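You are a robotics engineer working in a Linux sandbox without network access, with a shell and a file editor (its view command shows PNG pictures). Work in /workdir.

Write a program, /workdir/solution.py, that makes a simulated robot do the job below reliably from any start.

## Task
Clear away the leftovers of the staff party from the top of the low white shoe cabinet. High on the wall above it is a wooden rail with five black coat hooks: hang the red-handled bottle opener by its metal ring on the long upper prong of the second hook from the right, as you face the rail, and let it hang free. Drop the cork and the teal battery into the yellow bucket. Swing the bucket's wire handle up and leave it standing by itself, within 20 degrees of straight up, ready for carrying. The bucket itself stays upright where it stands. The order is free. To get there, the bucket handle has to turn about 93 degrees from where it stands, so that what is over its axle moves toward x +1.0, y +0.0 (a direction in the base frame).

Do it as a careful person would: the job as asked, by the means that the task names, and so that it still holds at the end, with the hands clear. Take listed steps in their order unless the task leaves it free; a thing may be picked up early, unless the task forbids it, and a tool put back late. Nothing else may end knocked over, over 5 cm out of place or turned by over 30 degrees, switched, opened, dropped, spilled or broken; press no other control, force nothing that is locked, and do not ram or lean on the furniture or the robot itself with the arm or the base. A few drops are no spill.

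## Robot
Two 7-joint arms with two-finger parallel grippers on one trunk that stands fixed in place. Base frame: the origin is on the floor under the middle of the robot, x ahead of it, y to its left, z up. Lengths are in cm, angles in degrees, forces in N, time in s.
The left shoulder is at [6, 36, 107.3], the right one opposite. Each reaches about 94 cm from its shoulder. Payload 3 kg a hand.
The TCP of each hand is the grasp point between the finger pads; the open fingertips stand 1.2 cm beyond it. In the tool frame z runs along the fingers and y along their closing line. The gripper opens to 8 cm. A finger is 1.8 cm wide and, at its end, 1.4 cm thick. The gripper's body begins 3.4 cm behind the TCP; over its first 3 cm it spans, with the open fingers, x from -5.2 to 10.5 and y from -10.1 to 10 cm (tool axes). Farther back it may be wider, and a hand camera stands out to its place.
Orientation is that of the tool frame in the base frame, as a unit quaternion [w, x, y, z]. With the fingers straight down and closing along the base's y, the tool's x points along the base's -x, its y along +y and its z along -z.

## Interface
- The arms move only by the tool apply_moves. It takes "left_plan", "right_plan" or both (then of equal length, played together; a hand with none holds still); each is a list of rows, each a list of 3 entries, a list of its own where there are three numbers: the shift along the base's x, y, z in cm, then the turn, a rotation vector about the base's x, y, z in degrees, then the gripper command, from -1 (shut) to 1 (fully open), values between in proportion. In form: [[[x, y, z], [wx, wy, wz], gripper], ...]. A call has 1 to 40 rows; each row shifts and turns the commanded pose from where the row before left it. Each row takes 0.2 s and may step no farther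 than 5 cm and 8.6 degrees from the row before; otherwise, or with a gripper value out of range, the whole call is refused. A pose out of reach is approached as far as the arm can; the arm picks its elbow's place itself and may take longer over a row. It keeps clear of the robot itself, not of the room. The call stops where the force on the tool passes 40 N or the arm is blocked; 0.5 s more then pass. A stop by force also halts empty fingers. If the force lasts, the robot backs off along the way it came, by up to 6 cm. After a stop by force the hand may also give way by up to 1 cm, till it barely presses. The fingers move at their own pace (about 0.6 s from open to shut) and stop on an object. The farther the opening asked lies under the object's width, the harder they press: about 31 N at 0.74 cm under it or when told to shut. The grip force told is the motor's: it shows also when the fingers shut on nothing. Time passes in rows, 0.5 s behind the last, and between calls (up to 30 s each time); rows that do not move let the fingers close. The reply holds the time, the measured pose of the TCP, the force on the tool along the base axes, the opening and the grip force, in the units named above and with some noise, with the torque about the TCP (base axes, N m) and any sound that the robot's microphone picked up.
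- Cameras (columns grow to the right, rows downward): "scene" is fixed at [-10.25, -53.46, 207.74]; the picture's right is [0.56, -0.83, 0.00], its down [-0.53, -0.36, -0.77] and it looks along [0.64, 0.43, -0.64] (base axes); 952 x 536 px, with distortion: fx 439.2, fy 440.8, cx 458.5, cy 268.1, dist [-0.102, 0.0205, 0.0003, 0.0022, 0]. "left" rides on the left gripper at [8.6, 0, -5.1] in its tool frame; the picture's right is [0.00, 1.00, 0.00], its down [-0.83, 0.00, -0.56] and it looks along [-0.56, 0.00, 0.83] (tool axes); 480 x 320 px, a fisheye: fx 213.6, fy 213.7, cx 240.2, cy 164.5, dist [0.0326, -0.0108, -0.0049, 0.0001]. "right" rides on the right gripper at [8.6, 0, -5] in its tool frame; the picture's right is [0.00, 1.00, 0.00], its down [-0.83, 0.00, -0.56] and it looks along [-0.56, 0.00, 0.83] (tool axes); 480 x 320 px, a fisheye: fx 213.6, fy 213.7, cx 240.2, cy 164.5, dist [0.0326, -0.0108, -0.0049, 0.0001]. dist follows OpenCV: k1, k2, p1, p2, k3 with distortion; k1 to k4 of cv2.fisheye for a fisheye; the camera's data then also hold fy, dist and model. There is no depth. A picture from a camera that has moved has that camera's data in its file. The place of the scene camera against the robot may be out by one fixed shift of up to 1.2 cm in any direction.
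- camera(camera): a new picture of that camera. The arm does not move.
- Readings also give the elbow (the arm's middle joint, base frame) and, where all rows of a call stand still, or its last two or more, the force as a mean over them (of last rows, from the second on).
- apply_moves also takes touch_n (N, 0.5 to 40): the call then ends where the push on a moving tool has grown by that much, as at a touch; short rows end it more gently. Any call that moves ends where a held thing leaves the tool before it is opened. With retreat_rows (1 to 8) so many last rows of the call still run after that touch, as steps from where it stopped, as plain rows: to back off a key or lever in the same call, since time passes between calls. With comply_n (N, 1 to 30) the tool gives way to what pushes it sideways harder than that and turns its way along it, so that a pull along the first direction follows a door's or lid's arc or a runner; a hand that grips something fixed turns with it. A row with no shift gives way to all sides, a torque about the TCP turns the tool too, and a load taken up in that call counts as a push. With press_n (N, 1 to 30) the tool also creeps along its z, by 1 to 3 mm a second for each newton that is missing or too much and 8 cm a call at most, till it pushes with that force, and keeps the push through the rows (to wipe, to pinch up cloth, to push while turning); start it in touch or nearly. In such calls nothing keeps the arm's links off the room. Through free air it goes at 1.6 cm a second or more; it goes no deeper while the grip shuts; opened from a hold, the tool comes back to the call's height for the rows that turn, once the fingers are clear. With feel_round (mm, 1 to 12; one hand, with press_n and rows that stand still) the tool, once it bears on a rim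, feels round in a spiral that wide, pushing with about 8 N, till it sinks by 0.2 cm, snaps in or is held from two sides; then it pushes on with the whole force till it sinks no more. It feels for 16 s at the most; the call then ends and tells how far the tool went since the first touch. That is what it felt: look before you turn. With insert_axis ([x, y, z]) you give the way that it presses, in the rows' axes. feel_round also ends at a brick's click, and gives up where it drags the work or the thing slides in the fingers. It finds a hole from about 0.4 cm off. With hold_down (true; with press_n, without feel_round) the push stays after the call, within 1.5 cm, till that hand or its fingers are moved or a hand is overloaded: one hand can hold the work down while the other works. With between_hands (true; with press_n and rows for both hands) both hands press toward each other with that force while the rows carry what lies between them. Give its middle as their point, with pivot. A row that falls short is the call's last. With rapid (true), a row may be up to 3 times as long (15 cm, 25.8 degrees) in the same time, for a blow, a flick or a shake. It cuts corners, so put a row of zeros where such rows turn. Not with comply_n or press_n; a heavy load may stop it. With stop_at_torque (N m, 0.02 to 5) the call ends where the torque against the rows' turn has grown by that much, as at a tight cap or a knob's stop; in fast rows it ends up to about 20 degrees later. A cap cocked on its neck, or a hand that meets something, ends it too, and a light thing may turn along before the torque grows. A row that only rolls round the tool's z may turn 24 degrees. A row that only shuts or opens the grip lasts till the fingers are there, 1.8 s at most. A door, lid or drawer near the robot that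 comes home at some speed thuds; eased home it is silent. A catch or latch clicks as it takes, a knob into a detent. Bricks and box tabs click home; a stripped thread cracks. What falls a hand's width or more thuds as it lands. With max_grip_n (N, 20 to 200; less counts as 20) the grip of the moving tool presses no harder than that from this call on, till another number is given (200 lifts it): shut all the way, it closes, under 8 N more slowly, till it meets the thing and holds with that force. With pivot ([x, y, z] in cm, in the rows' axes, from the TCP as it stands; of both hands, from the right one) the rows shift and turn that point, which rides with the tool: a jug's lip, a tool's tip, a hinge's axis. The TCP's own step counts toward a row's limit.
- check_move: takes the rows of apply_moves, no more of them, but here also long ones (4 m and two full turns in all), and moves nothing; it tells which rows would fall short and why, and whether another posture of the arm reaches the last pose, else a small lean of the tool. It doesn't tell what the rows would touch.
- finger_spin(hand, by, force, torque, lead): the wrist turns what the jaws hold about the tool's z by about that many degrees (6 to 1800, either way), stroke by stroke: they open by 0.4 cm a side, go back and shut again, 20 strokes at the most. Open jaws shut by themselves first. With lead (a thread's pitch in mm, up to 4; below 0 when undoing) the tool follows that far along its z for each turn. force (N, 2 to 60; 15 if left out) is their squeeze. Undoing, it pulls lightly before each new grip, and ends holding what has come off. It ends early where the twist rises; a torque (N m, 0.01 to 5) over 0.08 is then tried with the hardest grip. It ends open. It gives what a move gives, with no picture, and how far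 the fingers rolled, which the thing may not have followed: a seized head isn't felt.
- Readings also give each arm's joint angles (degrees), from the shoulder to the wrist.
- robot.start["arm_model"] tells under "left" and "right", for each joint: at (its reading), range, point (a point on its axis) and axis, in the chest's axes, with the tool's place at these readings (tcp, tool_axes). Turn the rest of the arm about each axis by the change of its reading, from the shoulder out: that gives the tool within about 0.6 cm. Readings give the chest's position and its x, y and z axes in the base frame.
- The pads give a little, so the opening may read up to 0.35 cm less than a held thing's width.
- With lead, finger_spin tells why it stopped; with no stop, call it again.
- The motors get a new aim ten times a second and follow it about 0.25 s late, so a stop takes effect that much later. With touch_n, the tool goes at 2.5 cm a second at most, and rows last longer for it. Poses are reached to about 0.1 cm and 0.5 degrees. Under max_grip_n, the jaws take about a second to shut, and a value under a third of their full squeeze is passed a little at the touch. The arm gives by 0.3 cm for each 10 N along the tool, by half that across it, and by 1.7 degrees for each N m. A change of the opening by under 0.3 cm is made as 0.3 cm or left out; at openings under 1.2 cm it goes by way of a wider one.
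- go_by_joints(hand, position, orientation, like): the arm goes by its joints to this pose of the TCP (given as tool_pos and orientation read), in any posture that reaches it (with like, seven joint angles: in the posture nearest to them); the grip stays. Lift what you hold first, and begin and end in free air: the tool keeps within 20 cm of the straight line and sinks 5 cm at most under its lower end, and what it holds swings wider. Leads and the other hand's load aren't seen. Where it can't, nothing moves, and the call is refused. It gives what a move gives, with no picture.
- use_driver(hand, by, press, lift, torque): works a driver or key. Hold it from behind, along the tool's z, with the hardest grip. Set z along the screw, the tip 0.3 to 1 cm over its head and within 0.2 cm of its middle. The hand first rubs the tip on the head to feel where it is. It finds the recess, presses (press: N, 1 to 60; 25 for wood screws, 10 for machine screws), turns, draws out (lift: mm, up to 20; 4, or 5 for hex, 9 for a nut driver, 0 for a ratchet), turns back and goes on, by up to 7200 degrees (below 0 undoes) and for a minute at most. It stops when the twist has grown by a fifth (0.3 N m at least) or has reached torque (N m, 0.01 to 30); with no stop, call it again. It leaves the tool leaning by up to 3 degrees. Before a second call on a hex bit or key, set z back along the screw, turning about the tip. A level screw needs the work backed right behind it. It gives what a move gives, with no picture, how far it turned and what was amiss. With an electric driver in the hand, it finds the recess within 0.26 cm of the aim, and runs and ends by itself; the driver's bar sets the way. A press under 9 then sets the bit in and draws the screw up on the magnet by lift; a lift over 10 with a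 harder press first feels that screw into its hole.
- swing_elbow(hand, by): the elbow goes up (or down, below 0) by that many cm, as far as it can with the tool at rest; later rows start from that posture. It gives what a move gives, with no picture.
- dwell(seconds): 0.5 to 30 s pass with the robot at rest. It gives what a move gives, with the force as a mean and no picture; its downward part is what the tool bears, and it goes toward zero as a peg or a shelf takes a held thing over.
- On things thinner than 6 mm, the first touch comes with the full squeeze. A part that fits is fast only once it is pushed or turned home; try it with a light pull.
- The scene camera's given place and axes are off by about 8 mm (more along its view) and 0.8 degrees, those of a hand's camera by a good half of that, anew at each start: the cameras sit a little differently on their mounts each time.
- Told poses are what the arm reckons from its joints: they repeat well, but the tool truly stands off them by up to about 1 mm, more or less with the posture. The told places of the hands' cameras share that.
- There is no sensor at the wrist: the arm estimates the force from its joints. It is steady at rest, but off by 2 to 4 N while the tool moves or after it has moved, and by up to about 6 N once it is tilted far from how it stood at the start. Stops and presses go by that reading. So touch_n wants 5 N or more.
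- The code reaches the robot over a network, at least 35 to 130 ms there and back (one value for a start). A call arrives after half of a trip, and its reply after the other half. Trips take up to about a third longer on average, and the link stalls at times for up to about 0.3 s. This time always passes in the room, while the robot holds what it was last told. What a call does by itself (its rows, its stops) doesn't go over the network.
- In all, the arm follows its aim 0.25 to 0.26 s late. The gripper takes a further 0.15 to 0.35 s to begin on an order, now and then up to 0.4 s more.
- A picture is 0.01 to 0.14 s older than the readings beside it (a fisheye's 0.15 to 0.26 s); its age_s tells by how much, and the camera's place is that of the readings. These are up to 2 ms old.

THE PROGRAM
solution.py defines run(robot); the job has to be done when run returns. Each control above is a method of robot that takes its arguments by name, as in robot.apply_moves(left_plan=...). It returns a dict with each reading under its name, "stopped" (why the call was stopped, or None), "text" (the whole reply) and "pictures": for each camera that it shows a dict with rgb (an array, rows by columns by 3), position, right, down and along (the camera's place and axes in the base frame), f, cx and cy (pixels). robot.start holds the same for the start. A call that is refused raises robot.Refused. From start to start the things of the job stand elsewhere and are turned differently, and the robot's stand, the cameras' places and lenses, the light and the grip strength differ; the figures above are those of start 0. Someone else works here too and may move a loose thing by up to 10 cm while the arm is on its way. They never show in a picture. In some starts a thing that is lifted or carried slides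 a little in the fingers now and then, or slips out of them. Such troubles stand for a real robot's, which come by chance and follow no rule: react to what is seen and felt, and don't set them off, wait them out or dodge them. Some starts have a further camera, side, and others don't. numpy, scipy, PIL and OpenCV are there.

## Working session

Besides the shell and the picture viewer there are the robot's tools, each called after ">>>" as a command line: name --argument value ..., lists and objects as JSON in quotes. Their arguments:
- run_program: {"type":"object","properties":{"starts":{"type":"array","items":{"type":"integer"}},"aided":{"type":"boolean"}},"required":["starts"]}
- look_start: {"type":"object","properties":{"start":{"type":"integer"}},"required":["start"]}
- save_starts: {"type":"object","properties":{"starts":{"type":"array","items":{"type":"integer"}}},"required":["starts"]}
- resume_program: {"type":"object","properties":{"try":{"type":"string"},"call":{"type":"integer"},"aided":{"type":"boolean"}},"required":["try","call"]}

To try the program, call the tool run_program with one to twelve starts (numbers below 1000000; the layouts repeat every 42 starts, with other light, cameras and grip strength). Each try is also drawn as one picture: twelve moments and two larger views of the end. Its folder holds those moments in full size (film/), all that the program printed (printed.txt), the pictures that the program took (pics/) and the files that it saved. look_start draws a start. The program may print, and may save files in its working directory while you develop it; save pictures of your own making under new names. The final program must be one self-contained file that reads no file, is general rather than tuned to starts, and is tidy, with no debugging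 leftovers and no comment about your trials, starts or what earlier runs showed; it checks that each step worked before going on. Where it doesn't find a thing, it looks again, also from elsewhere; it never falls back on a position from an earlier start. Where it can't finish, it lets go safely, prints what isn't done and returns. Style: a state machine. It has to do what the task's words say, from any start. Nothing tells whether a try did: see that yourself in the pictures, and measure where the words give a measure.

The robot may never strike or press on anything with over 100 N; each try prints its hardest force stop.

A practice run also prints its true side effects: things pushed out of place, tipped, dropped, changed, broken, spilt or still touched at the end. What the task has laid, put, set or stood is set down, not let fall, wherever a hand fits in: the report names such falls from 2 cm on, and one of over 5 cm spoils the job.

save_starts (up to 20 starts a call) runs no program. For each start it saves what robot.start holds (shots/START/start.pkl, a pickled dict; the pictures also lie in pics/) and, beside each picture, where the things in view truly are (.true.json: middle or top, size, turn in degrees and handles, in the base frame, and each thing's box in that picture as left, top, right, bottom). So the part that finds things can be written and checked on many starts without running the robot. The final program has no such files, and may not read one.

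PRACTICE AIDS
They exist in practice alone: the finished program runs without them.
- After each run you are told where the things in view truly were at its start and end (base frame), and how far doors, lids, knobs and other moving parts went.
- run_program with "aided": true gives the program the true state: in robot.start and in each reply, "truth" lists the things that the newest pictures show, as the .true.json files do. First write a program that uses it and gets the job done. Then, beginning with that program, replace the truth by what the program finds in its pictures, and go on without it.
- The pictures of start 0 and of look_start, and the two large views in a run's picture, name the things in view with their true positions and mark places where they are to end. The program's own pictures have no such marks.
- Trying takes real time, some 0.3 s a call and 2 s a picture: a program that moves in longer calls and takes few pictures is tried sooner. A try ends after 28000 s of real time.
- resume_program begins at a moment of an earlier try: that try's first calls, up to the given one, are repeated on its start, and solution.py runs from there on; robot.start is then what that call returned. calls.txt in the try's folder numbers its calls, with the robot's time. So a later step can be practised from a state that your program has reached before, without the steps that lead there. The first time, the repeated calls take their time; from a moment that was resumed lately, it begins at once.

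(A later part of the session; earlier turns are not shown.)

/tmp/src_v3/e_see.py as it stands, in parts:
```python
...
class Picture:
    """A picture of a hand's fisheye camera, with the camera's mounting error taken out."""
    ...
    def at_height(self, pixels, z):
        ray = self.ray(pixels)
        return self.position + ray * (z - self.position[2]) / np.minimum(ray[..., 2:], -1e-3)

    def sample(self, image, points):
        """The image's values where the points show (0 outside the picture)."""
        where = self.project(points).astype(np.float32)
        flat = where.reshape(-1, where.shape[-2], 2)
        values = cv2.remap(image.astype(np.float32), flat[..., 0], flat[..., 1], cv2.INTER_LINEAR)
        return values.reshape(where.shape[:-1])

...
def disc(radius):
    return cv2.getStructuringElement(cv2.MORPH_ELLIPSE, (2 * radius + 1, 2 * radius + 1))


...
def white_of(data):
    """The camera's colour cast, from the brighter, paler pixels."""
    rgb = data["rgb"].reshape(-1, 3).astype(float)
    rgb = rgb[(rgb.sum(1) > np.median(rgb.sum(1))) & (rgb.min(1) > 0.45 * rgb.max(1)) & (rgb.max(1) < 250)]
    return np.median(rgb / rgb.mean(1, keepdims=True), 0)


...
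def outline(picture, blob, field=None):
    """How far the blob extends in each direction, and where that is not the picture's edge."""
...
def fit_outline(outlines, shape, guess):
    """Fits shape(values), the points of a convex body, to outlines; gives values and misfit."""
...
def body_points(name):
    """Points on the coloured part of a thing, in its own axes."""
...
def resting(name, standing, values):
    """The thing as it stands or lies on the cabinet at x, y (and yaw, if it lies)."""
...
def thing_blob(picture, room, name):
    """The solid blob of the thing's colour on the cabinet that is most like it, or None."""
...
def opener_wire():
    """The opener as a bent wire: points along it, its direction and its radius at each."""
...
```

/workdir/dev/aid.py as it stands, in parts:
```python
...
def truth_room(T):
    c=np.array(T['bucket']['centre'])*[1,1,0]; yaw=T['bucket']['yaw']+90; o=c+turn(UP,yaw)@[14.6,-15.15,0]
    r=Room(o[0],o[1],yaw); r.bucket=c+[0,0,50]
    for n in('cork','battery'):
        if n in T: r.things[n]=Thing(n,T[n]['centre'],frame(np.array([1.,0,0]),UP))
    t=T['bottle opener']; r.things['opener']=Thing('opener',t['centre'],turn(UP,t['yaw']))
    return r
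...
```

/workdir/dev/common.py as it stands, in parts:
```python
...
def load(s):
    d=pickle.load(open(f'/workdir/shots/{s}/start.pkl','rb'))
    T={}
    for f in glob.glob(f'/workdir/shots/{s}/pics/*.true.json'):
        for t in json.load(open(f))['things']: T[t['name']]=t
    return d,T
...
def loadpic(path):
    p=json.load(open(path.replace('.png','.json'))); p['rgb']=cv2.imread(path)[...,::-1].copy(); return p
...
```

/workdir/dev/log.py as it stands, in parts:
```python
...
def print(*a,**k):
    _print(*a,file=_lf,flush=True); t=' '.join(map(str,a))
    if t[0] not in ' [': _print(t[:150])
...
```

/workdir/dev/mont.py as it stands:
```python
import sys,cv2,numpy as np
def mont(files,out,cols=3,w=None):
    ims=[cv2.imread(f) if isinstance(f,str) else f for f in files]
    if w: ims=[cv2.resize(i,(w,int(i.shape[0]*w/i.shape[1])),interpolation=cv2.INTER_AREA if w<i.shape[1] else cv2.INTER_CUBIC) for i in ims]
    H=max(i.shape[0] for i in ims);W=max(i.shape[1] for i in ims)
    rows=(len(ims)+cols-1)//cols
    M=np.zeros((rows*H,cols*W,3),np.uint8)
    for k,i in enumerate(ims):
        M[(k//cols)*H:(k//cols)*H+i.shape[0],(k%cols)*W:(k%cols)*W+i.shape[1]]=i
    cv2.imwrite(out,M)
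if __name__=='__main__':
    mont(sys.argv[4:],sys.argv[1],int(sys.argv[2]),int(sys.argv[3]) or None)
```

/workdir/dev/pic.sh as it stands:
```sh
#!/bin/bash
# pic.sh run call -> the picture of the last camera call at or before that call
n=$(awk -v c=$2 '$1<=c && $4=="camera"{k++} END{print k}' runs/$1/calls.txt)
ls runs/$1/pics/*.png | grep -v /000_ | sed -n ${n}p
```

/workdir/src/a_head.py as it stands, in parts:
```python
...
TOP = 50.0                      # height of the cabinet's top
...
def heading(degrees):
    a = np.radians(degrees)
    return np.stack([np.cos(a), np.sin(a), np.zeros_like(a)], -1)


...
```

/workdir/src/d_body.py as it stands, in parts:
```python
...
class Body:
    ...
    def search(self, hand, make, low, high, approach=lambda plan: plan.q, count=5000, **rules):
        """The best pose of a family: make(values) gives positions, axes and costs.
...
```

>>> run_program --starts '[162,42,43,44,45,46,47,48,49,50,51,52]'

```text
start 162: the program ran to its end; ended at 703 s after 411 calls; force stops 0; side effects: none; picture: runs/022_start162/film.png
truly, at the start (base frame, cm): bottle opener middle [71.6, -6.3, 51.2], turned -148.0 degrees; fourth coat hooks hook top [74.5, -4.0, 166.8], turned -90.0 degrees; battery middle [78.1, 6.9, 52.4], turned 11.0 degrees; bucket middle [65.0, 25.0, 63.2], turned -90.0 degrees; cork middle [58.4, -5.1, 51.7], turned -171.0 degrees; bucket handle middle [51.7, 25.0, 73.8], turned to 93.0 degrees (shut 93.0, open -93.0)
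truly, at the end (base frame, cm): bottle opener middle [72.1, -3.6, 161.1], turned 16.0 degrees; fourth coat hooks hook top [74.5, -4.0, 166.8], turned -90.0 degrees; battery middle [64.9, 25.2, 51.7], turned 106.0 degrees; bucket middle [65.5, 25.0, 63.2], turned -90.0 degrees; cork middle [70.4, 24.0, 51.5], turned -108.0 degrees; bucket handle middle [65.1, 25.0, 87.8], turned to 1.7 degrees (shut 93.0, open -93.0)
truly, parts that move: bucket handle turns from 93 (shut) to -93 (open) degrees: 93 at the start, 1.7 to 93 on the way, 1.7 at the end; shoe cabinet flap turns from 0 (shut) to 90 (open) degrees: -0 at the start, -0 to -0 on the way, -0 at the end
drop: stopped (right hand): the held thing left the tool; the commanded pose is now the measured one
grasp: stopped in row 6 (right hand): the held thing left the tool; the commanded pose is now the measured one
grasp: stopped in row 5 (right hand): the held thing left the tool; the commanded pose is now the measured one
grasp: stopped in row 6 (right hand): the held thing left the tool; the commanded pose is now the measured one
rake: stopped (right hand): the held thing left the tool; the commanded pose is now the measured one
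END cpu 91 put_off lay_down lay_down

start 42: the program ran to its end; ended at 235 s after 143 calls; force stops 0; side effects: none; picture: runs/022_start42/film.png
truly, at the start (base frame, cm): bottle opener middle [60.4, -31.4, 51.2], turned -122.0 degrees; fourth coat hooks hook top [79.5, -24.0, 166.8], turned -90.0 degrees; battery middle [66.4, -19.7, 52.4], turned -49.0 degrees; bucket middle [70.0, 5.0, 63.2], turned -90.0 degrees; cork middle [70.2, -43.3, 51.7], turned -141.0 degrees; bucket handle middle [56.7, 5.0, 73.8], turned to 93.0 degrees (shut 93.0, open -93.0); key cabinet door middle [60.1, 59.8, 148.0], turned to 0.0 degrees (shut 0.0, open 105.0)
truly, at the end (base frame, cm): bottle opener middle [76.9, -24.4, 161.1], turned -11.0 degrees; fourth coat hooks hook top [79.5, -24.0, 166.8], turned -90.0 degrees; battery middle [69.0, 4.6, 51.7], turned 17.0 degrees; bucket middle [70.4, 4.6, 63.2], turned -90.0 degrees; cork middle [77.7, 6.2, 51.5], turned -89.0 degrees; bucket handle middle [70.4, 4.6, 87.8], turned to -0.2 degrees (shut 93.0, open -93.0); key cabinet door middle [60.1, 59.8, 148.0], turned to 0.0 degrees (shut 0.0, open 105.0)
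truly, parts that move: bucket handle turns from 93 (shut) to -93 (open) degrees: 93 at the start, -0.2 to 93 on the way, -0.2 at the end; key cabinet door turns from 0 (shut) to 105 (open) degrees: 0 at the start, 0 to 0 on the way, 0 at the end; shoe cabinet flap turns from 0 (shut) to 90 (open) degrees: -0 at the start, -0 to -0 on the way, -0 at the end
END cpu 27

start 43: the program ran to its end; ended at 239 s after 151 calls; force stops 0; side effects: none; picture: runs/022_start43/film.png
truly, at the start (base frame, cm): bottle opener middle [23.8, -88.8, 51.2], turned 44.0 degrees; fourth coat hooks hook top [35.7, -83.8, 166.8], turned -135.0 degrees; battery middle [21.1, -65.7, 52.4], turned 32.0 degrees; bucket middle [49.5, -56.6, 63.2], turned -135.0 degrees; cork middle [23.9, -80.9, 51.7], turned 81.0 degrees; bucket handle middle [40.1, -47.2, 73.8], turned to 93.0 degrees (shut 93.0, open -93.0); entrance door middle [39.9, 54.0, 99.9], turned to 0.0 degrees (shut 0.0, open 100.0)
truly, at the end (base frame, cm): bottle opener middle [33.8, -81.9, 161.1], turned -61.0 degrees; fourth coat hooks hook top [35.7, -83.8, 166.8], turned -135.0 degrees; battery middle [50.0, -56.1, 51.7], turned -34.0 degrees; bucket middle [49.9, -56.9, 63.2], turned -135.0 degrees; cork middle [52.4, -59.3, 51.5], turned -41.0 degrees; bucket handle middle [49.7, -56.8, 87.8], turned to 1.1 degrees (shut 93.0, open -93.0); entrance door middle [39.9, 54.0, 99.9], turned to 0.0 degrees (shut 0.0, open 100.0)
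truly, parts that move: bucket handle turns from 93 (shut) to -93 (open) degrees: 93 at the start, 1.1 to 93 on the way, 1.1 at the end; entrance door turns from 0 (shut) to 100 (open) degrees: 0 at the start, 0 to 0 on the way, 0 at the end; shoe cabinet flap turns from 0 (shut) to 90 (open) degrees: -0 at the start, -0 to -0 on the way, -0 at the end
END cpu 26

start 44: the program ran to its end; ended at 349 s after 215 calls; force stops 0; side effects: none; picture: runs/022_start44/film.png
truly, at the start (base frame, cm): bottle opener middle [56.0, 2.4, 51.2], turned 161.0 degrees; fourth coat hooks hook top [74.5, -4.0, 166.8], turned -90.0 degrees; battery middle [69.0, 7.2, 52.4], turned 120.0 degrees; bucket middle [65.0, 25.0, 63.2], turned -90.0 degrees; cork middle [72.3, -21.3, 51.7], turned -23.0 degrees; bucket handle middle [51.7, 25.0, 73.8], turned to 93.0 degrees (shut 93.0, open -93.0)
truly, at the end (base frame, cm): bottle opener middle [71.7, -4.2, 161.2], turned -5.0 degrees; fourth coat hooks hook top [74.5, -4.0, 166.8], turned -90.0 degrees; battery middle [64.3, 32.7, 51.7], turned -28.0 degrees; bucket middle [65.5, 25.3, 63.2], turned -90.0 degrees; cork middle [72.1, 27.8, 51.5], turned 121.0 degrees; bucket handle middle [65.2, 25.3, 87.8], turned to 1.2 degrees (shut 93.0, open -93.0)
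truly, parts that move: bucket handle turns from 93 (shut) to -93 (open) degrees: 93 at the start, 1.2 to 93 on the way, 1.2 at the end; shoe cabinet flap turns from 0 (shut) to 90 (open) degrees: -0 at the start, -0 to -0 on the way, -0 at the end
drop: stopped (right hand): the held thing left the tool; the commanded pose is now the measured one
END cpu 41 lay_down

start 45: the program ran to its end; ended at 313 s after 188 calls; force stops 0; side effects: none; picture: runs/022_start45/film.png
truly, at the start (base frame, cm): bottle opener middle [73.9, -43.9, 51.2], turned 52.0 degrees; fourth coat hooks hook top [79.5, -34.0, 166.8], turned -90.0 degrees; battery middle [59.6, -52.5, 52.4], turned 5.0 degrees; bucket middle [70.0, -5.0, 63.2], turned -90.0 degrees; cork middle [64.9, -52.4, 51.7], turned -121.0 degrees; bucket handle middle [56.7, -5.0, 73.8], turned to 93.0 degrees (shut 93.0, open -93.0); key cabinet door middle [60.1, 49.8, 148.0], turned to 0.0 degrees (shut 0.0, open 105.0)
truly, at the end (base frame, cm): bottle opener middle [76.6, -34.1, 161.3], turned -3.0 degrees; fourth coat hooks hook top [79.5, -34.0, 166.8], turned -90.0 degrees; battery middle [69.9, -4.5, 52.8], turned 128.0 degrees; bucket middle [70.5, -5.1, 63.2], turned -90.0 degrees; cork middle [64.0, -7.7, 52.1], turned -31.0 degrees; bucket handle middle [70.0, -5.1, 87.8], turned to 1.9 degrees (shut 93.0, open -93.0); key cabinet door middle [60.1, 49.8, 148.0], turned to 0.0 degrees (shut 0.0, open 105.0)
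truly, parts that move: bucket handle turns from 93 (shut) to -93 (open) degrees: 93 at the start, 1.9 to 93 on the way, 1.9 at the end; key cabinet door turns from 0 (shut) to 105 (open) degrees: 0 at the start, 0 to 0 on the way, 0 at the end; shoe cabinet flap turns from 0 (shut) to 90 (open) degrees: -0 at the start, -0 to -0 on the way, -0 at the end
grasp: the fingers missed the battery
grasp: stopped in row 6 (right hand): the held thing left the tool; the commanded pose is now the measured one
grasp: stopped in row 5 (right hand): the held thing left the tool; the commanded pose is now the measured one
END cpu 35

start 46: the program ran to its end; ended at 341 s after 199 calls; force stops 0; side effects: none; picture: runs/022_start46/film.png
truly, at the start (base frame, cm): bottle opener middle [74.3, -15.1, 51.2], turned 116.0 degrees; fourth coat hooks hook top [74.5, -4.0, 166.8], turned -90.0 degrees; battery middle [74.6, 6.2, 52.4], turned -163.0 degrees; bucket middle [65.0, 25.0, 63.2], turned -90.0 degrees; cork middle [64.5, -11.2, 51.7], turned -96.0 degrees; bucket handle middle [51.7, 25.0, 73.8], turned to 93.0 degrees (shut 93.0, open -93.0)
truly, at the end (base frame, cm): bottle opener middle [71.8, -4.2, 161.2], turned -6.0 degrees; fourth coat hooks hook top [74.5, -4.0, 166.8], turned -90.0 degrees; battery middle [61.7, 26.1, 51.7], turned 115.0 degrees; bucket middle [65.2, 25.1, 63.2], turned -90.0 degrees; cork middle [69.0, 27.9, 51.5], turned 124.0 degrees; bucket handle middle [65.3, 25.1, 87.8], turned to -0.4 degrees (shut 93.0, open -93.0)
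truly, parts that move: bucket handle turns from 93 (shut) to -93 (open) degrees: 93 at the start, -0.4 to 93 on the way, -0.4 at the end; shoe cabinet flap turns from 0 (shut) to 90 (open) degrees: -0 at the start, -0 to -0 on the way, -0 at the end
END cpu 38 drag lay_down

start 47: the program ran to its end; ended at 383 s after 237 calls; force stops 0; side effects: none; picture: runs/022_start47/film.png
truly, at the start (base frame, cm): bottle opener middle [81.4, -34.1, 51.2], turned -90.0 degrees; fourth coat hooks hook top [79.5, -24.0, 166.8], turned -90.0 degrees; battery middle [76.5, -22.7, 52.4], turned -124.0 degrees; bucket middle [70.0, 5.0, 63.2], turned -90.0 degrees; cork middle [69.3, -37.8, 51.7], turned -26.0 degrees; bucket handle middle [56.7, 5.0, 73.8], turned to 93.0 degrees (shut 93.0, open -93.0); key cabinet door middle [60.1, 59.8, 148.0], turned to 0.0 degrees (shut 0.0, open 105.0)
truly, at the end (base frame, cm): bottle opener middle [77.0, -23.8, 161.1], turned 18.0 degrees; fourth coat hooks hook top [79.5, -24.0, 166.8], turned -90.0 degrees; bucket middle [70.4, 5.3, 63.2], turned -90.0 degrees; cork middle [75.0, 2.7, 51.5], turned 47.0 degrees; bucket handle middle [70.0, 5.3, 87.8], turned to 1.4 degrees (shut 93.0, open -93.0); key cabinet door middle [60.1, 59.8, 148.0], turned to 0.0 degrees (shut 0.0, open 105.0)
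truly, parts that move: bucket handle turns from 93 (shut) to -93 (open) degrees: 93 at the start, 1.4 to 93 on the way, 1.4 at the end; key cabinet door turns from 0 (shut) to 105 (open) degrees: 0 at the start, 0 to 0 on the way, 0 at the end; shoe cabinet flap turns from 0 (shut) to 90 (open) degrees: -0 at the start, -0 to -0 on the way, -0 at the end
grasp: stopped in row 6 (right hand): the held thing left the tool; the commanded pose is now the measured one
lay_down: stopped (right hand): the held thing left the tool; the commanded pose is now the measured one
END cpu 46 drag drag lay_down lay_down

start 48: the program ran to its end; ended at 339 s after 196 calls; force stops 0; side effects: none; picture: runs/022_start48/film.png
truly, at the start (base frame, cm): bottle opener middle [78.0, 20.0, 51.2], turned 141.0 degrees; battery middle [61.2, 36.2, 52.4], turned 59.0 degrees; bucket middle [46.0, 53.0, 63.2], turned -45.0 degrees; cork middle [56.3, 25.3, 51.7], turned -178.0 degrees; bucket handle middle [36.6, 43.6, 73.8], turned to 93.0 degrees (shut 93.0, open -93.0)
truly, at the end (base frame, cm): bottle opener middle [71.4, 37.1, 161.2], turned 41.0 degrees; battery middle [44.6, 54.9, 51.7], turned 16.0 degrees; bucket middle [46.3, 53.4, 63.2], turned -45.0 degrees; cork middle [53.2, 51.2, 51.5], turned 132.0 degrees; bucket handle middle [46.0, 53.1, 87.8], turned to 1.7 degrees (shut 93.0, open -93.0)
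truly, parts that move: bucket handle turns from 93 (shut) to -93 (open) degrees: 93 at the start, 1.7 to 93 on the way, 1.7 at the end; shoe cabinet flap turns from 0 (shut) to 90 (open) degrees: -0 at the start, -0 to -0 on the way, -0 at the end
grasp: stopped in row 4 (left hand): the held thing left the tool; the commanded pose is now the measured one
END cpu 38 lay_down

start 49: the program ran to its end; ended at 382 s after 219 calls; force stops 0; side effects: none; picture: runs/022_start49/film.png
truly, at the start (base frame, cm): bottle opener middle [78.2, -38.2, 51.2], turned -70.0 degrees; fourth coat hooks hook top [79.5, -29.0, 166.8], turned -90.0 degrees; battery middle [60.0, -27.9, 52.4], turned -177.0 degrees; bucket middle [70.0, 0.0, 63.2], turned -90.0 degrees; cork middle [58.6, -48.8, 51.7], turned -170.0 degrees; bucket handle middle [56.7, 0.0, 73.8], turned to 93.0 degrees (shut 93.0, open -93.0); key cabinet door middle [60.1, 54.8, 148.0], turned to 0.0 degrees (shut 0.0, open 105.0)
truly, at the end (base frame, cm): bottle opener middle [77.4, -29.3, 160.9], turned -17.0 degrees; fourth coat hooks hook top [79.5, -29.0, 166.8], turned -90.0 degrees; battery middle [69.7, 2.7, 52.8], turned -154.0 degrees; bucket middle [70.5, 0.0, 63.2], turned -90.0 degrees; cork middle [72.9, -0.3, 51.5], turned -150.0 degrees; bucket handle middle [70.1, 0.0, 87.8], turned to 1.7 degrees (shut 93.0, open -93.0); key cabinet door middle [60.1, 54.8, 148.0], turned to 0.0 degrees (shut 0.0, open 105.0)
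truly, parts that move: bucket handle turns from 93 (shut) to -93 (open) degrees: 93 at the start, 1.7 to 93 on the way, 1.7 at the end; key cabinet door turns from 0 (shut) to 105 (open) degrees: 0 at the start, 0 to 0 on the way, 0 at the end; shoe cabinet flap turns from 0 (shut) to 90 (open) degrees: -0 at the start, -0 to -0 on the way, -0 at the end
drop: stopped (right hand): the held thing left the tool; the commanded pose is now the measured one
lay_down: stopped (right hand): the held thing left the tool; the commanded pose is now the measured one
lay_down: stopped (right hand): the held thing left the tool; the commanded pose is now the measured one
END cpu 49 drag drag lay_down lay_down

start 50: the program ran to its end; ended at 330 s after 196 calls; force stops 0; side effects: none; picture: runs/022_start50/film.png
truly, at the start (base frame, cm): bottle opener middle [73.2, 31.5, 51.2], turned 128.0 degrees; fourth coat hooks hook top [76.7, 35.7, 166.8], turned -45.0 degrees; battery middle [68.6, 23.5, 52.4], turned 157.0 degrees; bucket middle [49.5, 49.5, 63.2], turned -45.0 degrees; cork middle [59.8, 22.9, 51.7], turned 0.0 degrees; bucket handle middle [40.1, 40.1, 73.8], turned to 93.0 degrees (shut 93.0, open -93.0)
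truly, at the end (base frame, cm): bottle opener middle [74.7, 33.9, 161.1], turned 54.0 degrees; fourth coat hooks hook top [76.7, 35.7, 166.8], turned -45.0 degrees; battery middle [51.5, 51.2, 51.7], turned 119.0 degrees; bucket middle [49.6, 49.7, 63.2], turned -45.0 degrees; cork middle [43.2, 51.5, 51.5], turned -152.0 degrees; bucket handle middle [49.4, 49.4, 87.8], turned to 1.6 degrees (shut 93.0, open -93.0)
truly, parts that move: bucket handle turns from 93 (shut) to -93 (open) degrees: 93 at the start, 1.6 to 93 on the way, 1.6 at the end; shoe cabinet flap turns from 0 (shut) to 90 (open) degrees: -0 at the start, -0 to -0 on the way, -0 at the end
grasp: stopped in row 6 (left hand): the held thing left the tool; the commanded pose is now the measured one
END cpu 35 lay_down

start 51: the program ran to its end; ended at 451 s after 270 calls; force stops 0; side effects: none; picture: runs/022_start51/film.png
truly, at the start (base frame, cm): bottle opener middle [75.5, -42.7, 51.2], turned 144.0 degrees; fourth coat hooks hook top [79.5, -29.0, 166.8], turned -90.0 degrees; battery middle [65.2, -39.0, 52.4], turned -99.0 degrees; bucket middle [70.0, 0.0, 63.2], turned -90.0 degrees; cork middle [80.4, -32.6, 51.7], turned -140.0 degrees; bucket handle middle [56.7, 0.0, 73.8], turned to 93.0 degrees (shut 93.0, open -93.0); key cabinet door middle [60.1, 54.8, 148.0], turned to 0.0 degrees (shut 0.0, open 105.0)
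truly, at the end (base frame, cm): bottle opener middle [76.6, -29.2, 161.3], turned -3.0 degrees; fourth coat hooks hook top [79.5, -29.0, 166.8], turned -90.0 degrees; battery middle [71.1, -2.1, 51.7], turned -167.0 degrees; bucket middle [70.5, -0.5, 63.2], turned -91.0 degrees; cork middle [64.4, 4.6, 51.5], turned -119.0 degrees; bucket handle middle [70.2, -0.5, 87.8], turned to 1.3 degrees (shut 93.0, open -93.0); key cabinet door middle [60.1, 54.8, 148.0], turned to 0.0 degrees (shut 0.0, open 105.0)
truly, parts that move: bucket handle turns from 93 (shut) to -93 (open) degrees: 93 at the start, 1.3 to 93 on the way, 1.3 at the end; key cabinet door turns from 0 (shut) to 105 (open) degrees: 0 at the start, 0 to 0 on the way, 0 at the end; shoe cabinet flap turns from 0 (shut) to 90 (open) degrees: -0 at the start, -0 to -0 on the way, -0 at the end
grasp: stopped in row 6 (right hand): the held thing left the tool; the commanded pose is now the measured one
hang: stopped (right hand): the held thing left the tool; the commanded pose is now the measured one
hang: stopped (right hand): the held thing left the tool; the commanded pose is now the measured one
grasp: stopped in row 6 (right hand): the held thing left the tool; the commanded pose is now the measured one
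END cpu 53 lay_down lay_down lay_down

start 52: the program ran to its end; ended at 299 s after 185 calls; force stops 0; side effects: none; picture: runs/022_start52/film.png
truly, at the start (base frame, cm): bottle opener middle [56.4, -6.3, 51.2], turned 118.0 degrees; fourth coat hooks hook top [74.5, -4.0, 166.8], turned -90.0 degrees; battery middle [52.1, -22.2, 52.4], turned -34.0 degrees; bucket middle [65.0, 25.0, 63.2], turned -90.0 degrees; cork middle [74.7, -23.8, 51.7], turned 164.0 degrees; bucket handle middle [51.7, 25.0, 73.8], turned to 93.0 degrees (shut 93.0, open -93.0)
truly, at the end (base frame, cm): bottle opener middle [75.6, -2.8, 160.1], turned -148.0 degrees; fourth coat hooks hook top [74.5, -4.0, 166.8], turned -90.0 degrees; battery middle [63.1, 23.5, 52.8], turned 113.0 degrees; bucket middle [65.3, 25.0, 63.2], turned -90.0 degrees; cork middle [66.4, 26.3, 52.1], turned 63.0 degrees; bucket handle middle [65.3, 25.0, 87.8], turned to 0.1 degrees (shut 93.0, open -93.0)
truly, parts that move: bucket handle turns from 93 (shut) to -93 (open) degrees: 93 at the start, 0.1 to 93 on the way, 0.1 at the end; shoe cabinet flap turns from 0 (shut) to 90 (open) degrees: -0 at the start, -0 to -0 on the way, -0 at the end
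drop: stopped (right hand): the held thing left the tool; the commanded pose is now the measured one
grasp: stopped in row 5 (right hand): the held thing left the tool; the commanded pose is now the measured one
END cpu 35
```

```bash
cd /workdir; cut -c1-150 runs/022_start52/log.txt | grep -v "bucket 1\|bucket 2" | uniq | sed -n '/find_hook/,/swing/p' | grep -v "see"; n=$(grep "check_hook" runs/022_start52/log.txt | head -1 | sed 's/\[\([0-9]*\).*/\1/'); m=$(grep "swing handle" runs/022_start52/log.txt | head -1 | sed 's/\[\([0-9]*\).*/\1/'); n2=$(grep "swing handle" runs/022_start50/log.txt | head -1 | sed 's/\[\([0-9]*\).*/\1/'); (dev/pic.sh 022_start52 $n; dev/pic.sh 022_start52 $m; dev/pic.sh 022_start50 $n2) > /tmp/l; cat /tmp/l; ls runs/022_start52/film; python3 - <<'E'
from PIL import Image
fs=open('/tmp/l').read().split()
im=Image.new('RGB',(1500,640))
for i,f in enumerate(fs): im.paste(Image.open(f).convert('RGB').crop((115,0,365,320)).resize((500,640)),(500*i,0))
im.save('/tmp/m.png')
E
```

```text
[86|137s|cpu 18] find_hook opener right
      tip [ -7.7  -13.94 170.12] [ 71.75  -3.94 170.12] right
[104|163s|cpu 22] locate opener right
[113|176s|cpu 24] reach opener right
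      plan opener_grasps right ('3.6', [-1.0, -0.0, 34.2, -4.6, 0.7], [2, 80, 19, 84, 26, 31, 46])
[117|182s|cpu 25] grasp opener right
      grip 2.17
      stop: stopped in row 5 (right hand): the held thing left the tool; the comma [ 61.62 -10.5   57.17] [-2.5 -1.6 -2. ]
grasp: stopped in row 5 (right hand): the held thing left the tool; the commanded pose is now the measured one
[121|189s|cpu 25] recover opener right
[123|193s|cpu 25] locate opener right
[130|202s|cpu 26] reach opener right
      plan opener_grasps right ('3.6', [-1.0, -0.0, 33.8, -4.6, 0.7], [5, 81, 16, 79, 27, 36, 46])
[133|206s|cpu 27] grasp opener right
      grip 2.17
[137|214s|cpu 27] rake opener right
[137|214s|cpu 27] hang opener right
      plan threading_poses right ('1.5', [1.2, 49.5, 0.4], [45, 8, -16, 66, -57, 34, -124])
      held [6.67 0.16 7.63] was [7.37 0.04 6.74] None
      plan threading_poses right ('1.2', [0.2, 49.1, 0.4], [39, 8, -7, 66, -76, 39, -116])
      held [6.7 0.1 8.2] was [6.67 0.16 7.63] None
      stop: stopped in row 3 (right hand): the force on the tool changed by as muc [ 65.87  -3.65 160.05] [ 0.3  2.5 -1.3]
[152|238s|cpu 30] check_hook opener right
[157|246s|cpu 31] swing handle right
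runs/022_start52/pics/178_right.png
runs/022_start52/pics/190_right.png
runs/022_start50/pics/200_left.png
00_0s.png
01_18s.png
02_39s.png
03_56s.png
04_74s.png
05_98s.png
06_117s.png
07_148s.png
08_176s.png
09_207s.png
10_256s.png
11_299s.png
```

View /tmp/m.png

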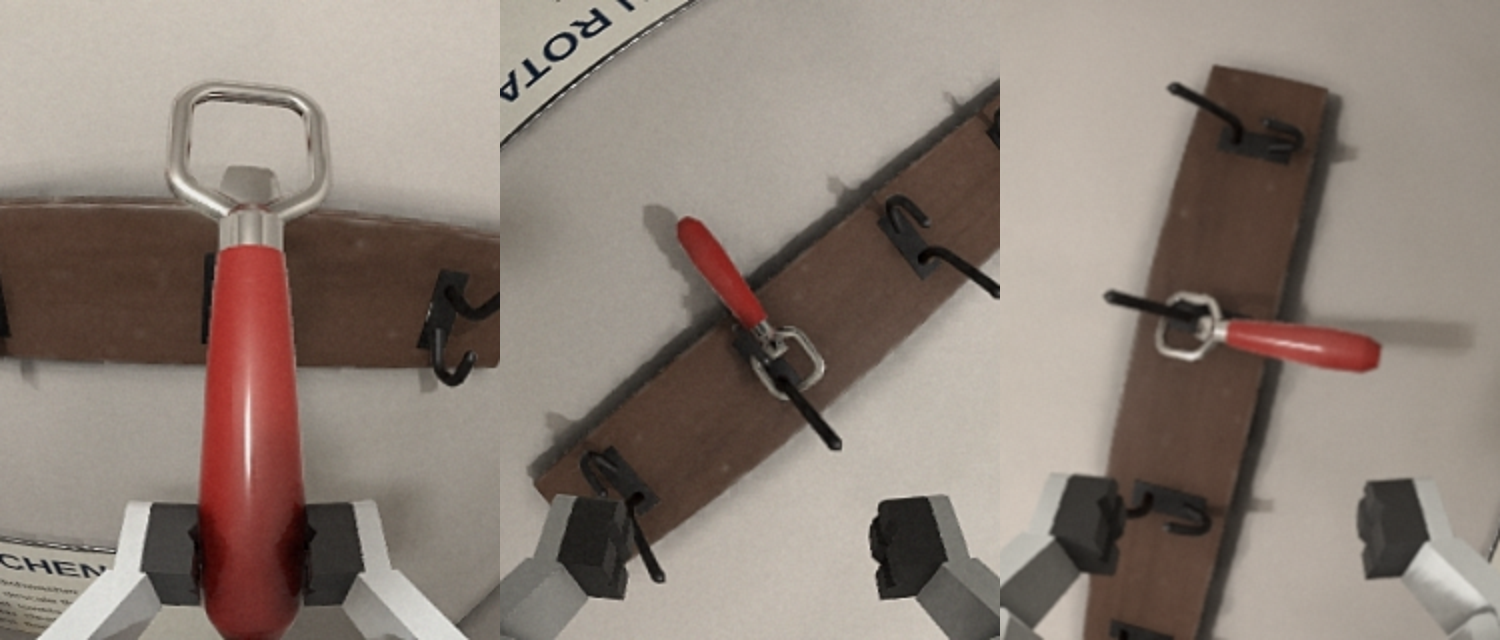

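```bash
cd /workdir; cut -c1-150 runs/022_start45/log.txt | grep -B9 -A7 "fingers missed" | grep -v "see cork\|see opener"; for s in 47 49; do echo == $s; cut -c1-130 runs/022_start$s/log.txt | uniq | sed -n '/drag opener/,/grasp opener/p' | grep -v "None\|see opener 1"; done; n=$(grep "check_bucket battery" -A3 runs/022_start47/log.txt | grep "^\[" | head -2); echo $n
```

```text
      see battery 2 [ 59.49 -52.6   52.4 ] [0. 0. 1.]
      see battery 2 [ 59.49 -52.6   52.4 ] [0. 0. 1.]
[14|18s|cpu 5] reach battery right
      plan cylinder_grasps right ('0.1', [-143.9, 1.2, -0.1, 1.4, 0.0], [-20, 70, 2, 100, -6, 11, -50])
      see battery 1 [ 59.51 -52.62  52.4 ] [0. 0. 1.]
[18|24s|cpu 6] grasp battery right
      grip 0.0
grasp: the fingers missed the battery
[23|33s|cpu 6] recover battery right
[25|37s|cpu 6] locate battery right
      see battery 1 [ 60.36 -42.9   52.4 ] [0. 0. 1.]
      see battery 2 [ 60.46 -42.92  52.4 ] [0. 0. 1.]
      see battery 2 [ 60.46 -42.92  52.4 ] [0. 0. 1.]
== 47
[112|161s|cpu 24] drag opener right
      plan dragging_poses right ('4.1', [150.1, -5.7, -25.5, 2.8, 12.0], [2, 98, 11, 42, -60, 32, 77])
      stop: stopped in row 16 (right hand): the force on the tool changed by as mu [ 79.4  -27.71  51.94] [ 0.4  0.2 -0.7]
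[120|183s|cpu 25] locate opener right
      see opener 2 [ 81.55 -34.15  50.83] [-0.02 -1.   -0.07]
      see opener 2 [ 81.84 -29.11  50.83] [ 0.09  0.99 -0.07]
[128|194s|cpu 27] reach opener right
[128|194s|cpu 27] drag opener right
      plan dragging_poses right ('2.2', [-44.9, 5.8, 37.4, -1.4, 11.8], [6, 93, -16, 55, -54, 21, -78])
      stop: stopped in row 16 (right hand): the force on the tool changed by as mu [ 77.91 -42.16  52.01] [ 0.  -0.2  0.7]
[132|208s|cpu 27] locate opener right
      see opener 2 [ 74.84 -36.22  50.83] [-0.8  -0.6  -0.07]
[139|216s|cpu 29] reach opener right
      plan opener_grasps right ('4.2', [-0.4, -0.3, -14.3, -2.2, 0.8], [-4, 89, 7, 61, 8, 19, -49])
      plan opener_grasps right ('3.9', [-1.0, -0.0, 33.7, -4.6, 0.7], [-8, 88, 14, 65, 71, 11, 65])
      plan opener_grasps right ('4.3', [-0.3, -0.1, -13.0, -2.5, 0.8], [-3, 89, 5, 61, 8, 20, -48])
[154|237s|cpu 33] grasp opener right
== 49
[110|172s|cpu 25] drag opener right
      plan dragging_poses right ('1.0', [-108.0, 5.4, -17.5, -0.7, 12.0], [-7, 83, 15, 73, 8, 25, -84])
      stop: stopped in row 16 (right hand): the force on the tool changed by as mu [ 70.89 -27.38  51.9 ] [ 1.6 -0.9  1. ]
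[115|189s|cpu 26] locate opener right
      see opener 2 [ 78.38 -38.33  50.83] [ 0.34 -0.94 -0.07]
[122|200s|cpu 27] reach opener right
[122|200s|cpu 30] drag opener right
      plan dragging_poses right ('1.5', [-45.2, 5.6, 27.8, 8.0, 12.0], [-3, 90, -7, 59, -49, 21, -94])
      stop: stopped in row 16 (right hand): the force on the tool changed by as mu [ 76.66 -46.08  52.05] [0.7 0.  0.5]
[126|217s|cpu 31] locate opener right
      see opener 2 [ 72.42 -40.88  50.83] [-0.62 -0.78 -0.07]
[133|226s|cpu 32] reach opener right
      plan opener_grasps right ('3.7', [-0.1, -0.0, -9.3, -2.9, 0.7], [-9, 86, 7, 66, 2, 23, -62])
[137|231s|cpu 33] grasp opener right
[36|54s|cpu 8] check_bucket battery right [39|57s|cpu 9] locate cork right
```

```bash
cd /workdir; export OMP_NUM_THREADS=1 OPENBLAS_NUM_THREADS=1; cat dev/common.py dev/tv.py | head -60; ls runs/022_start47 runs/022_start47/pics | head -24; cat runs/022_start47/pics/0[12]*_right.json | head -c 600; cat dev/ck.py | head -30
```

```text
import pickle,json,glob,numpy as np,os,cv2
from scipy.spatial.transform import Rotation as Rot
def load(s):
    d=pickle.load(open(f'/workdir/shots/{s}/start.pkl','rb'))
    T={}
    for f in glob.glob(f'/workdir/shots/{s}/pics/*.true.json'):
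        for t in json.load(open(f))['things']: T[t['name']]=t
    return d,T
def room(T):
    b=np.array(T['bucket']['centre']); a=np.radians(T['bucket']['yaw']+90)
    R=np.array([[np.cos(a),-np.sin(a),0],[np.sin(a),np.cos(a),0],[0,0,1]])
    return np.array([b[0],b[1],0]),R
def project(p,P):
    P=np.asarray(P,float); A=np.array([p['right'],p['down'],p['along']]); X=(P-np.array(p['position']))@A.T
    fy=p.get('fy',p['f']); m=p.get('model')
    if m=='fisheye':
        r=np.hypot(X[...,0],X[...,1]); th=np.arctan2(r,X[...,2]); k=p['dist']
        td=th*(1+k[0]*th**2+k[1]*th**4+k[2]*th**6+k[3]*th**8); s=td/np.maximum(r,1e-9)
        return np.stack([p['cx']+p['f']*X[...,0]*s,p['cy']+fy*X[...,1]*s],-1)
    x=X[...,0]/X[...,2]; y=X[...,1]/X[...,2]
    if m=='radial':
        k1,k2,p1,p2,k3=p['dist']; r2=x*x+y*y; c=1+k1*r2+k2*r2**2+k3*r2**3
        x,y=x*c+2*p1*x*y+p2*(r2+2*x*x),y*c+p1*(r2+2*y*y)+2*p2*x*y
    return np.stack([p['cx']+p['f']*x,p['cy']+fy*y],-1)
def ray(p,uv):
    uv=np.asarray(uv,float); fy=p.get('fy',p['f']); m=p.get('model')
    x=(uv[...,0]-p['cx'])/p['f']; y=(uv[...,1]-p['cy'])/fy
    if m=='fisheye':
        td=np.hypot(x,y); th=td.copy(); k=p['dist']
        for _ in range(12): th=td/(1+k[0]*th**2+k[1]*th**4+k[2]*th**6+k[3]*th**8)
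        s=np.sin(th)/np.maximum(td,1e-9); d=np.stack([x*s,y*s,np.cos(th)],-1)
    else:
        if m=='radial':
            k1,k2,p1,p2,k3=p['dist']; x0,y0=x,y
            for _ in range(20):
                r2=x*x+y*y; c=1+k1*r2+k2*r2**2+k3*r2**3
                x,y=(x0-2*p1*x*y-p2*(r2+2*x*x))/c,(y0-p1*(r2+2*y*y)-2*p2*x*y)/c
        d=np.stack([x,y,np.ones_like(x)],-1); d/=np.linalg.norm(d,axis=-1,keepdims=True)
    return d@np.array([p['right'],p['down'],p['along']])
def loadpic(path):
    p=json.load(open(path.replace('.png','.json'))); p['rgb']=cv2.imread(path)[...,::-1].copy(); return p
def ortho(p,o,ex,ey,xr,yr,res):
    xs=np.arange(xr[0],xr[1],res); ys=np.arange(yr[0],yr[1],res)
    P=np.array(o)+xs[None,:,None]*np.array(ex)+ys[:,None,None]*np.array(ey)
    uv=project(p,P).astype(np.float32)
    return cv2.remap(p['rgb'],uv[...,0],uv[...,1],cv2.INTER_CUBIC)
import sys,time; sys.path.insert(0,'dev')
from fake import *
exec(''.join(open(f'src/{n}.py').read() for n in('a_head','b_arm','c_room','d_body','e_see','f_plans'))+open('dev/aid.py').read())
def toolpose(d,h):
    w,x,y,z=d[h+'_orientation']; return np.array(d[h+'_tool_pos']),Rotation.from_quat([x,y,z,w]).as_matrix()
if __name__=='__main__':
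    S=[];A=[]
    for s in range(46):
        d,T=load(s)
        for h in HANDS:
            p,R=toolpose(d,h); pic=Picture(d['pictures'][h]); pads=p+(PAD_MIDDLE*[[1,-1,1],[1,1,1]])@R.T
            seen=find_pads(pic,pic.project(pads))
            if seen is None: print('no pads',s,h); continue
            S.append(seen); A.append(np.r_[(pic.position-p)@R,(pic.axes@R).ravel()])
runs/022_start47:
calls.txt
film
film.png
log.txt
pics
printed.txt
solution.py

runs/022_start47/pics:
000_left.json
000_left.png
000_right.json
000_right.png
000_scene.json
000_scene.png
005_right.json
005_right.png
008_right.json
008_right.png
013_right.json
013_right.png
019_right.json
019_right.png
{"position": [62.91, -23.91, 74.59], "right": [0.1734, 0.9743, 0.1442], "down": [0.832, -0.2233, 0.508], "along": [0.5271, 0.0318, -0.8492], "f": 213.6, "cx": 240.2, "cy": 164.5, "fy": 213.7, "dist": [0.0326, -0.0108, -0.0049, 0.0001], "model": "fisheye", "age_s": 0.175}{"position": [71.61, -34.74, 72.52], "right": [-0.931, -0.1629, -0.3265], "down": [-0.2992, 0.8531, 0.4274], "along": [0.2089, 0.4957, -0.843], "f": 213.6, "cx": 240.2, "cy": 164.5, "fy": 213.7, "dist": [0.0326, -0.0108, -0.0049, 0.0001], "model": "fisheye", "age_s": 0.193}{"position": [65.46, -22.92, 63.15], "right": [0.0023, import sys; sys.path.insert(0,'dev')
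from tv import *
from mont import mont
ims=[]
for f in sys.argv[1:]:
    d=loadpic(f); h=f[-9:-4].strip('_'); w=white_of(loadpic(os.path.dirname(f)+'/000_%s.png'%h)); pic=Picture(d,np.zeros(6),w); print(w,white_of(d))
    m=pic.mask('cork'); b=pic.mask('bucket'); im=np.clip(pic.rgb*1.4,0,255).astype(np.uint8)[...,::-1].copy(); o=im.copy(); o[m]=(255,0,0); o[b]=(0,255,0); ims+=[im,o]
mont(ims,'/tmp/m.png',2)
```

```bash
cd /workdir; export OMP_NUM_THREADS=1 OPENBLAS_NUM_THREADS=1; cat > dev/fl.py <<'E'
# opener direction: outline misfit and ring evidence for the right and the reversed fit
import sys,re; sys.path.insert(0,'dev')
from tv import *
def cams(run):
    rows=[l.split() for l in open(run+'/calls.txt') if l[0].isdigit()]
    calls=[int(r[0]) for r in rows if r[3]=='camera']
    return list(zip(calls,[f for f in sorted(glob.glob(run+'/pics/*.png')) if '/000_' not in f]))
def ringness(picture,thing):
    points,ways,radii=opener_wire(); points=points[14:]; W=thing.centre+points@thing.axes.T
    lg=np.log(picture.grey+8); slope=np.hypot(*np.gradient(lg)); slope=cv2.dilate(slope,disc(2))
    return np.median(picture.sample(slope*picture.inside,W))
out=[]
for run in sorted(glob.glob('runs/01[789]_*')+glob.glob('runs/02*_*'))[int(sys.argv[1])::2]:
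    s=int(run.split('start')[1]); d,T=load(s%42); room=truth_room(T); tr=T['bottle opener']
    m=re.search(r'\[(\d+)\|.*\] (grasp|drag) opener',open(run+'/log.txt').read()) if os.path.exists(run+'/log.txt') else None
    if not m: continue
    true=resting('opener',False,[*tr['centre'][:2],tr['yaw']])
    for c,f in cams(run):
        if c>int(m.group(1)): break
        h=f[-9:-4].strip('_'); pic=Picture(loadpic(f),np.zeros(6),white_of(loadpic(run+'/pics/000_%s.png'%h)))
        blob=thing_blob(pic,room,'opener')
        if blob is None: continue
        mid=pic.at_height(pic.pixels[blob].mean(0),TOP+1.5)
        if np.linalg.norm((mid-(true.centre-2.8*true.along))[:2])>2: continue
        ol=[outline(pic,blob)]; pts=body_points('opener'); r=[]
        for yaw in(tr['yaw'],tr['yaw']+180):
            def shape(v):
                t=resting('opener',False,v); return t.centre+pts@t.axes.T
            v,mis=fit_outline(ol,shape,np.r_[(mid+2.8*heading(yaw))[:2],yaw]); r+=[mis,ringness(pic,resting('opener',False,v))]
        out.append((f,np.linalg.norm(mid-pic.position),*r))
pickle.dump(out,open('/tmp/fl%s.pkl'%sys.argv[1],'wb'))
E
(python3 dev/fl.py 0 & python3 dev/fl.py 1; wait); python3 - <<'E'
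import pickle,numpy as np
o=pickle.load(open('/tmp/fl0.pkl','rb'))+pickle.load(open('/tmp/fl1.pkl','rb')); A=np.array([x[1:] for x in o]); print(len(A))
d,m0,r0,m1,r1=A.T
for lo,hi in((0,18),(18,30),(30,45),(45,99)):
    k=(d>lo)&(d<=hi); print(lo,hi,k.sum(),'outline wrong',(m1<m0)[k].sum(),'ring wrong',(r1>r0)[k].sum(),[ (w,(m1/(r1+.02)**w<m0/(r0+.02)**w)[k].sum()) for w in(.25,.5,1)],np.percentile(r0[k],[5,50]).round(3),np.percentile(r1[k],[50,95]).round(3))
for x in o:
    if x[4]/(x[5]+.02)**.5<x[2]/(x[3]+.02)**.5: print(x[0],np.round(x[1:],3))
E
```

```text
589
0 18 61 outline wrong 9 ring wrong 7 [(0.25, np.int64(3)), (0.5, np.int64(1)), (1, np.int64(4))] [0.    0.161] [0.017 0.056]
18 30 266 outline wrong 39 ring wrong 19 [(0.25, np.int64(16)), (0.5, np.int64(11)), (1, np.int64(12))] [0.    0.166] [0.019 0.079]
30 45 94 outline wrong 34 ring wrong 6 [(0.25, np.int64(26)), (0.5, np.int64(21)), (1, np.int64(11))] [0.045 0.138] [0.027 0.137]
45 99 168 outline wrong 77 ring wrong 27 [(0.25, np.int64(63)), (0.5, np.int64(50)), (1, np.int64(46))] [0.059 0.118] [0.025 0.186]
runs/017_start11/pics/041_right.png [5.7845e+01 1.9500e-01 0.0000e+00 1.8100e-01 1.6000e-02]
runs/017_start11/pics/066_right.png [5.0452e+01 2.0400e-01 0.0000e+00 2.2900e-01 1.7000e-02]
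runs/017_start20/pics/005_right.png [59.786  0.485  0.093  0.329  0.086]
runs/017_start20/pics/009_right.png [50.382  0.439  0.096  0.254  0.066]
runs/017_start20/pics/021_right.png [2.6637e+01 6.1900e-01 4.0000e-03 8.5100e-01 5.7000e-02]
runs/017_start20/pics/071_right.png [5.1317e+01 1.2900e-01 5.8000e-02 4.0000e-03 0.0000e+00]
runs/017_start20/pics/091_right.png [43.749  0.666  0.103  0.31   0.073]
runs/017_start20/pics/094_right.png [39.394  0.603  0.124  0.422  0.068]
runs/017_start20/pics/114_right.png [43.805  0.591  0.1    0.253  0.067]
runs/017_start20/pics/119_right.png [38.557  0.522  0.098  0.372  0.061]
runs/017_start25/pics/005_right.png [5.9577e+01 4.0800e-01 7.7000e-02 2.0500e-01 5.1000e-02]
runs/017_start36/pics/005_right.png [58.997  0.544  0.115  0.437  0.069]
runs/017_start36/pics/009_right.png [51.164  0.403  0.111  0.228  0.066]
runs/018_start24/pics/032_right.png [59.137  0.562  0.157  0.265  0.179]
runs/018_start24/pics/036_right.png [61.676  0.619  0.132  0.313  0.132]
runs/018_start24/pics/039_right.png [60.049  0.56   0.18   0.288  0.191]
runs/018_start24/pics/047_right.png [65.5    0.567  0.09   0.289  0.141]
runs/018_start24/pics/080_right.png [60.319  0.639  0.164  0.274  0.196]
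runs/018_start24/pics/088_right.png [65.545  0.535  0.119  0.231  0.172]
runs/018_start27/pics/040_left.png [33.764  0.966  0.197  0.453  0.052]
runs/018_start31/pics/005_right.png [57.918  0.476  0.101  0.238  0.136]
runs/018_start31/pics/009_right.png [50.244  0.302  0.132  0.231  0.09 ]
runs/018_start31/pics/014_right.png [29.105  0.576  0.119  0.534  0.111]
runs/018_start33/pics/034_right.png [62.288  0.49   0.094  0.231  0.17 ]
runs/018_start33/pics/042_right.png [69.519  0.75   0.135  0.466  0.15 ]
runs/018_start33/pics/075_right.png [62.794  0.43   0.099  0.248  0.236]
runs/018_start33/pics/083_right.png [64.07   0.579  0.111  0.301  0.207]
runs/019_start36/pics/005_right.png [59.039  0.489  0.096  0.38   0.067]
runs/019_start36/pics/008_right.png [51.094  0.345  0.122  0.209  0.075]
runs/019_start36/pics/028_right.png [36.37   0.593  0.11   0.384  0.065]
runs/019_start36/pics/032_right.png [30.538  2.422  0.157  1.522  0.2  ]
runs/020_start120/pics/005_right.png [58.623  0.414  0.088  0.206  0.065]
runs/020_start120/pics/009_right.png [51.054  0.372  0.073  0.283  0.075]
runs/020_start120/pics/033_right.png [31.064  0.794  0.143  0.447  0.051]
runs/020_start120/pics/038_right.png [24.463  1.057  0.068  0.698  0.041]
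runs/020_start36/pics/005_right.png [58.822  0.399  0.123  0.218  0.066]
runs/020_start36/pics/009_right.png [51.162  0.423  0.091  0.284  0.07 ]
runs/020_start78/pics/005_right.png [59.361  0.523  0.092  0.448  0.092]
runs/020_start78/pics/016_right.png [26.608  0.333  0.     0.278  0.045]
runs/020_start78/pics/033_right.png [31.776  0.734  0.17   0.456  0.074]
runs/021_start120/pics/005_right.png [58.528  0.341  0.076  0.201  0.063]
runs/021_start120/pics/009_right.png [51.146  0.339  0.09   0.259  0.068]
runs/021_start120/pics/032_right.png [30.939  0.798  0.118  0.4    0.052]
runs/021_start120/pics/036_right.png [24.707  1.117  0.067  0.627  0.035]
runs/022_start162/pics/005_right.png [58.609  0.449  0.112  0.235  0.086]
runs/022_start162/pics/009_right.png [51.377  0.431  0.128  0.304  0.068]
runs/022_start162/pics/016_right.png [26.811  0.35   0.     0.544  0.052]
runs/022_start162/pics/029_right.png [36.336  0.82   0.134  0.379  0.046]
runs/022_start162/pics/033_right.png [31.144  0.84   0.139  0.462  0.043]
runs/022_start162/pics/038_right.png [23.88   1.241  0.109  0.638  0.038]
runs/022_start162/pics/052_right.png [36.069  0.756  0.107  0.359  0.043]
runs/022_start43/pics/078_right.png [62.997  0.553  0.082  0.314  0.213]
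runs/022_start49/pics/040_right.png [5.7631e+01 2.4100e-01 0.0000e+00 3.1200e-01 2.5000e-02]
runs/022_start51/pics/005_right.png [63.032  0.4    0.12   0.249  0.185]
runs/022_start51/pics/093_right.png [62.899  0.749  0.147  0.629  0.12 ]
runs/017_start2/pics/066_left.png [3.2348e+01 3.4100e-01 0.0000e+00 2.7700e-01 1.3000e-02]
runs/017_start24/pics/034_right.png [59.175  0.492  0.19   0.25   0.187]
runs/017_start24/pics/037_right.png [60.405  0.571  0.136  0.328  0.126]
runs/017_start24/pics/041_right.png [60.287  0.511  0.118  0.269  0.174]
runs/017_start24/pics/049_right.png [61.694  0.572  0.141  0.309  0.114]
runs/018_start26/pics/035_right.png [5.1621e+01 6.5900e-01 1.2500e-01 3.0900e-01 1.8000e-02]
runs/018_start32/pics/028_right.png [10.358  0.831  0.     0.838  0.012]
runs/019_start4/pics/066_left.png [32.713  0.661  0.201  0.42   0.138]
runs/019_start4/pics/100_right.png [62.939  0.58   0.082  0.259  0.211]
runs/019_start4/pics/107_right.png [64.707  0.412  0.159  0.162  0.159]
runs/020_start124/pics/052_left.png [6.060e+01 1.653e+00 2.400e-02 1.978e+00 2.380e-01]
runs/020_start40/pics/055_left.png [63.026  0.907  0.     1.276  0.127]
runs/021_start162/pics/005_right.png [58.689  0.503  0.099  0.315  0.068]
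runs/021_start162/pics/009_right.png [51.361  0.388  0.095  0.294  0.069]
runs/021_start162/pics/015_right.png [26.751  0.328  0.     0.533  0.053]
runs/021_start162/pics/028_right.png [36.299  0.734  0.137  0.395  0.047]
runs/021_start162/pics/032_right.png [31.13   0.887  0.15   0.359  0.041]
runs/021_start162/pics/036_right.png [24.201  1.234  0.124  0.592  0.047]
runs/021_start204/pics/008_right.png [51.026  0.329  0.089  0.254  0.079]
runs/021_start204/pics/031_right.png [31.256  0.7    0.105  0.468  0.042]
runs/022_start42/pics/054_right.png [31.632  1.824  0.219  1.086  0.188]
runs/022_start44/pics/064_left.png [3.1398e+01 3.0300e-01 0.0000e+00 3.3500e-01 1.7000e-02]
runs/022_start46/pics/005_right.png [62.59   0.418  0.1    0.249  0.076]
runs/022_start46/pics/098_right.png [62.275  0.448  0.168  0.21   0.167]
runs/022_start46/pics/105_right.png [69.517  0.5    0.212  0.168  0.144]
runs/022_start52/pics/049_right.png [2.7699e+01 6.9800e-01 0.0000e+00 7.0500e-01 1.1000e-02]
runs/022_start52/pics/076_right.png [2.7221e+01 5.1900e-01 0.0000e+00 5.7800e-01 1.0000e-02]
runs/022_start52/pics/082_right.png [32.404  0.446  0.     0.632  0.136]
```

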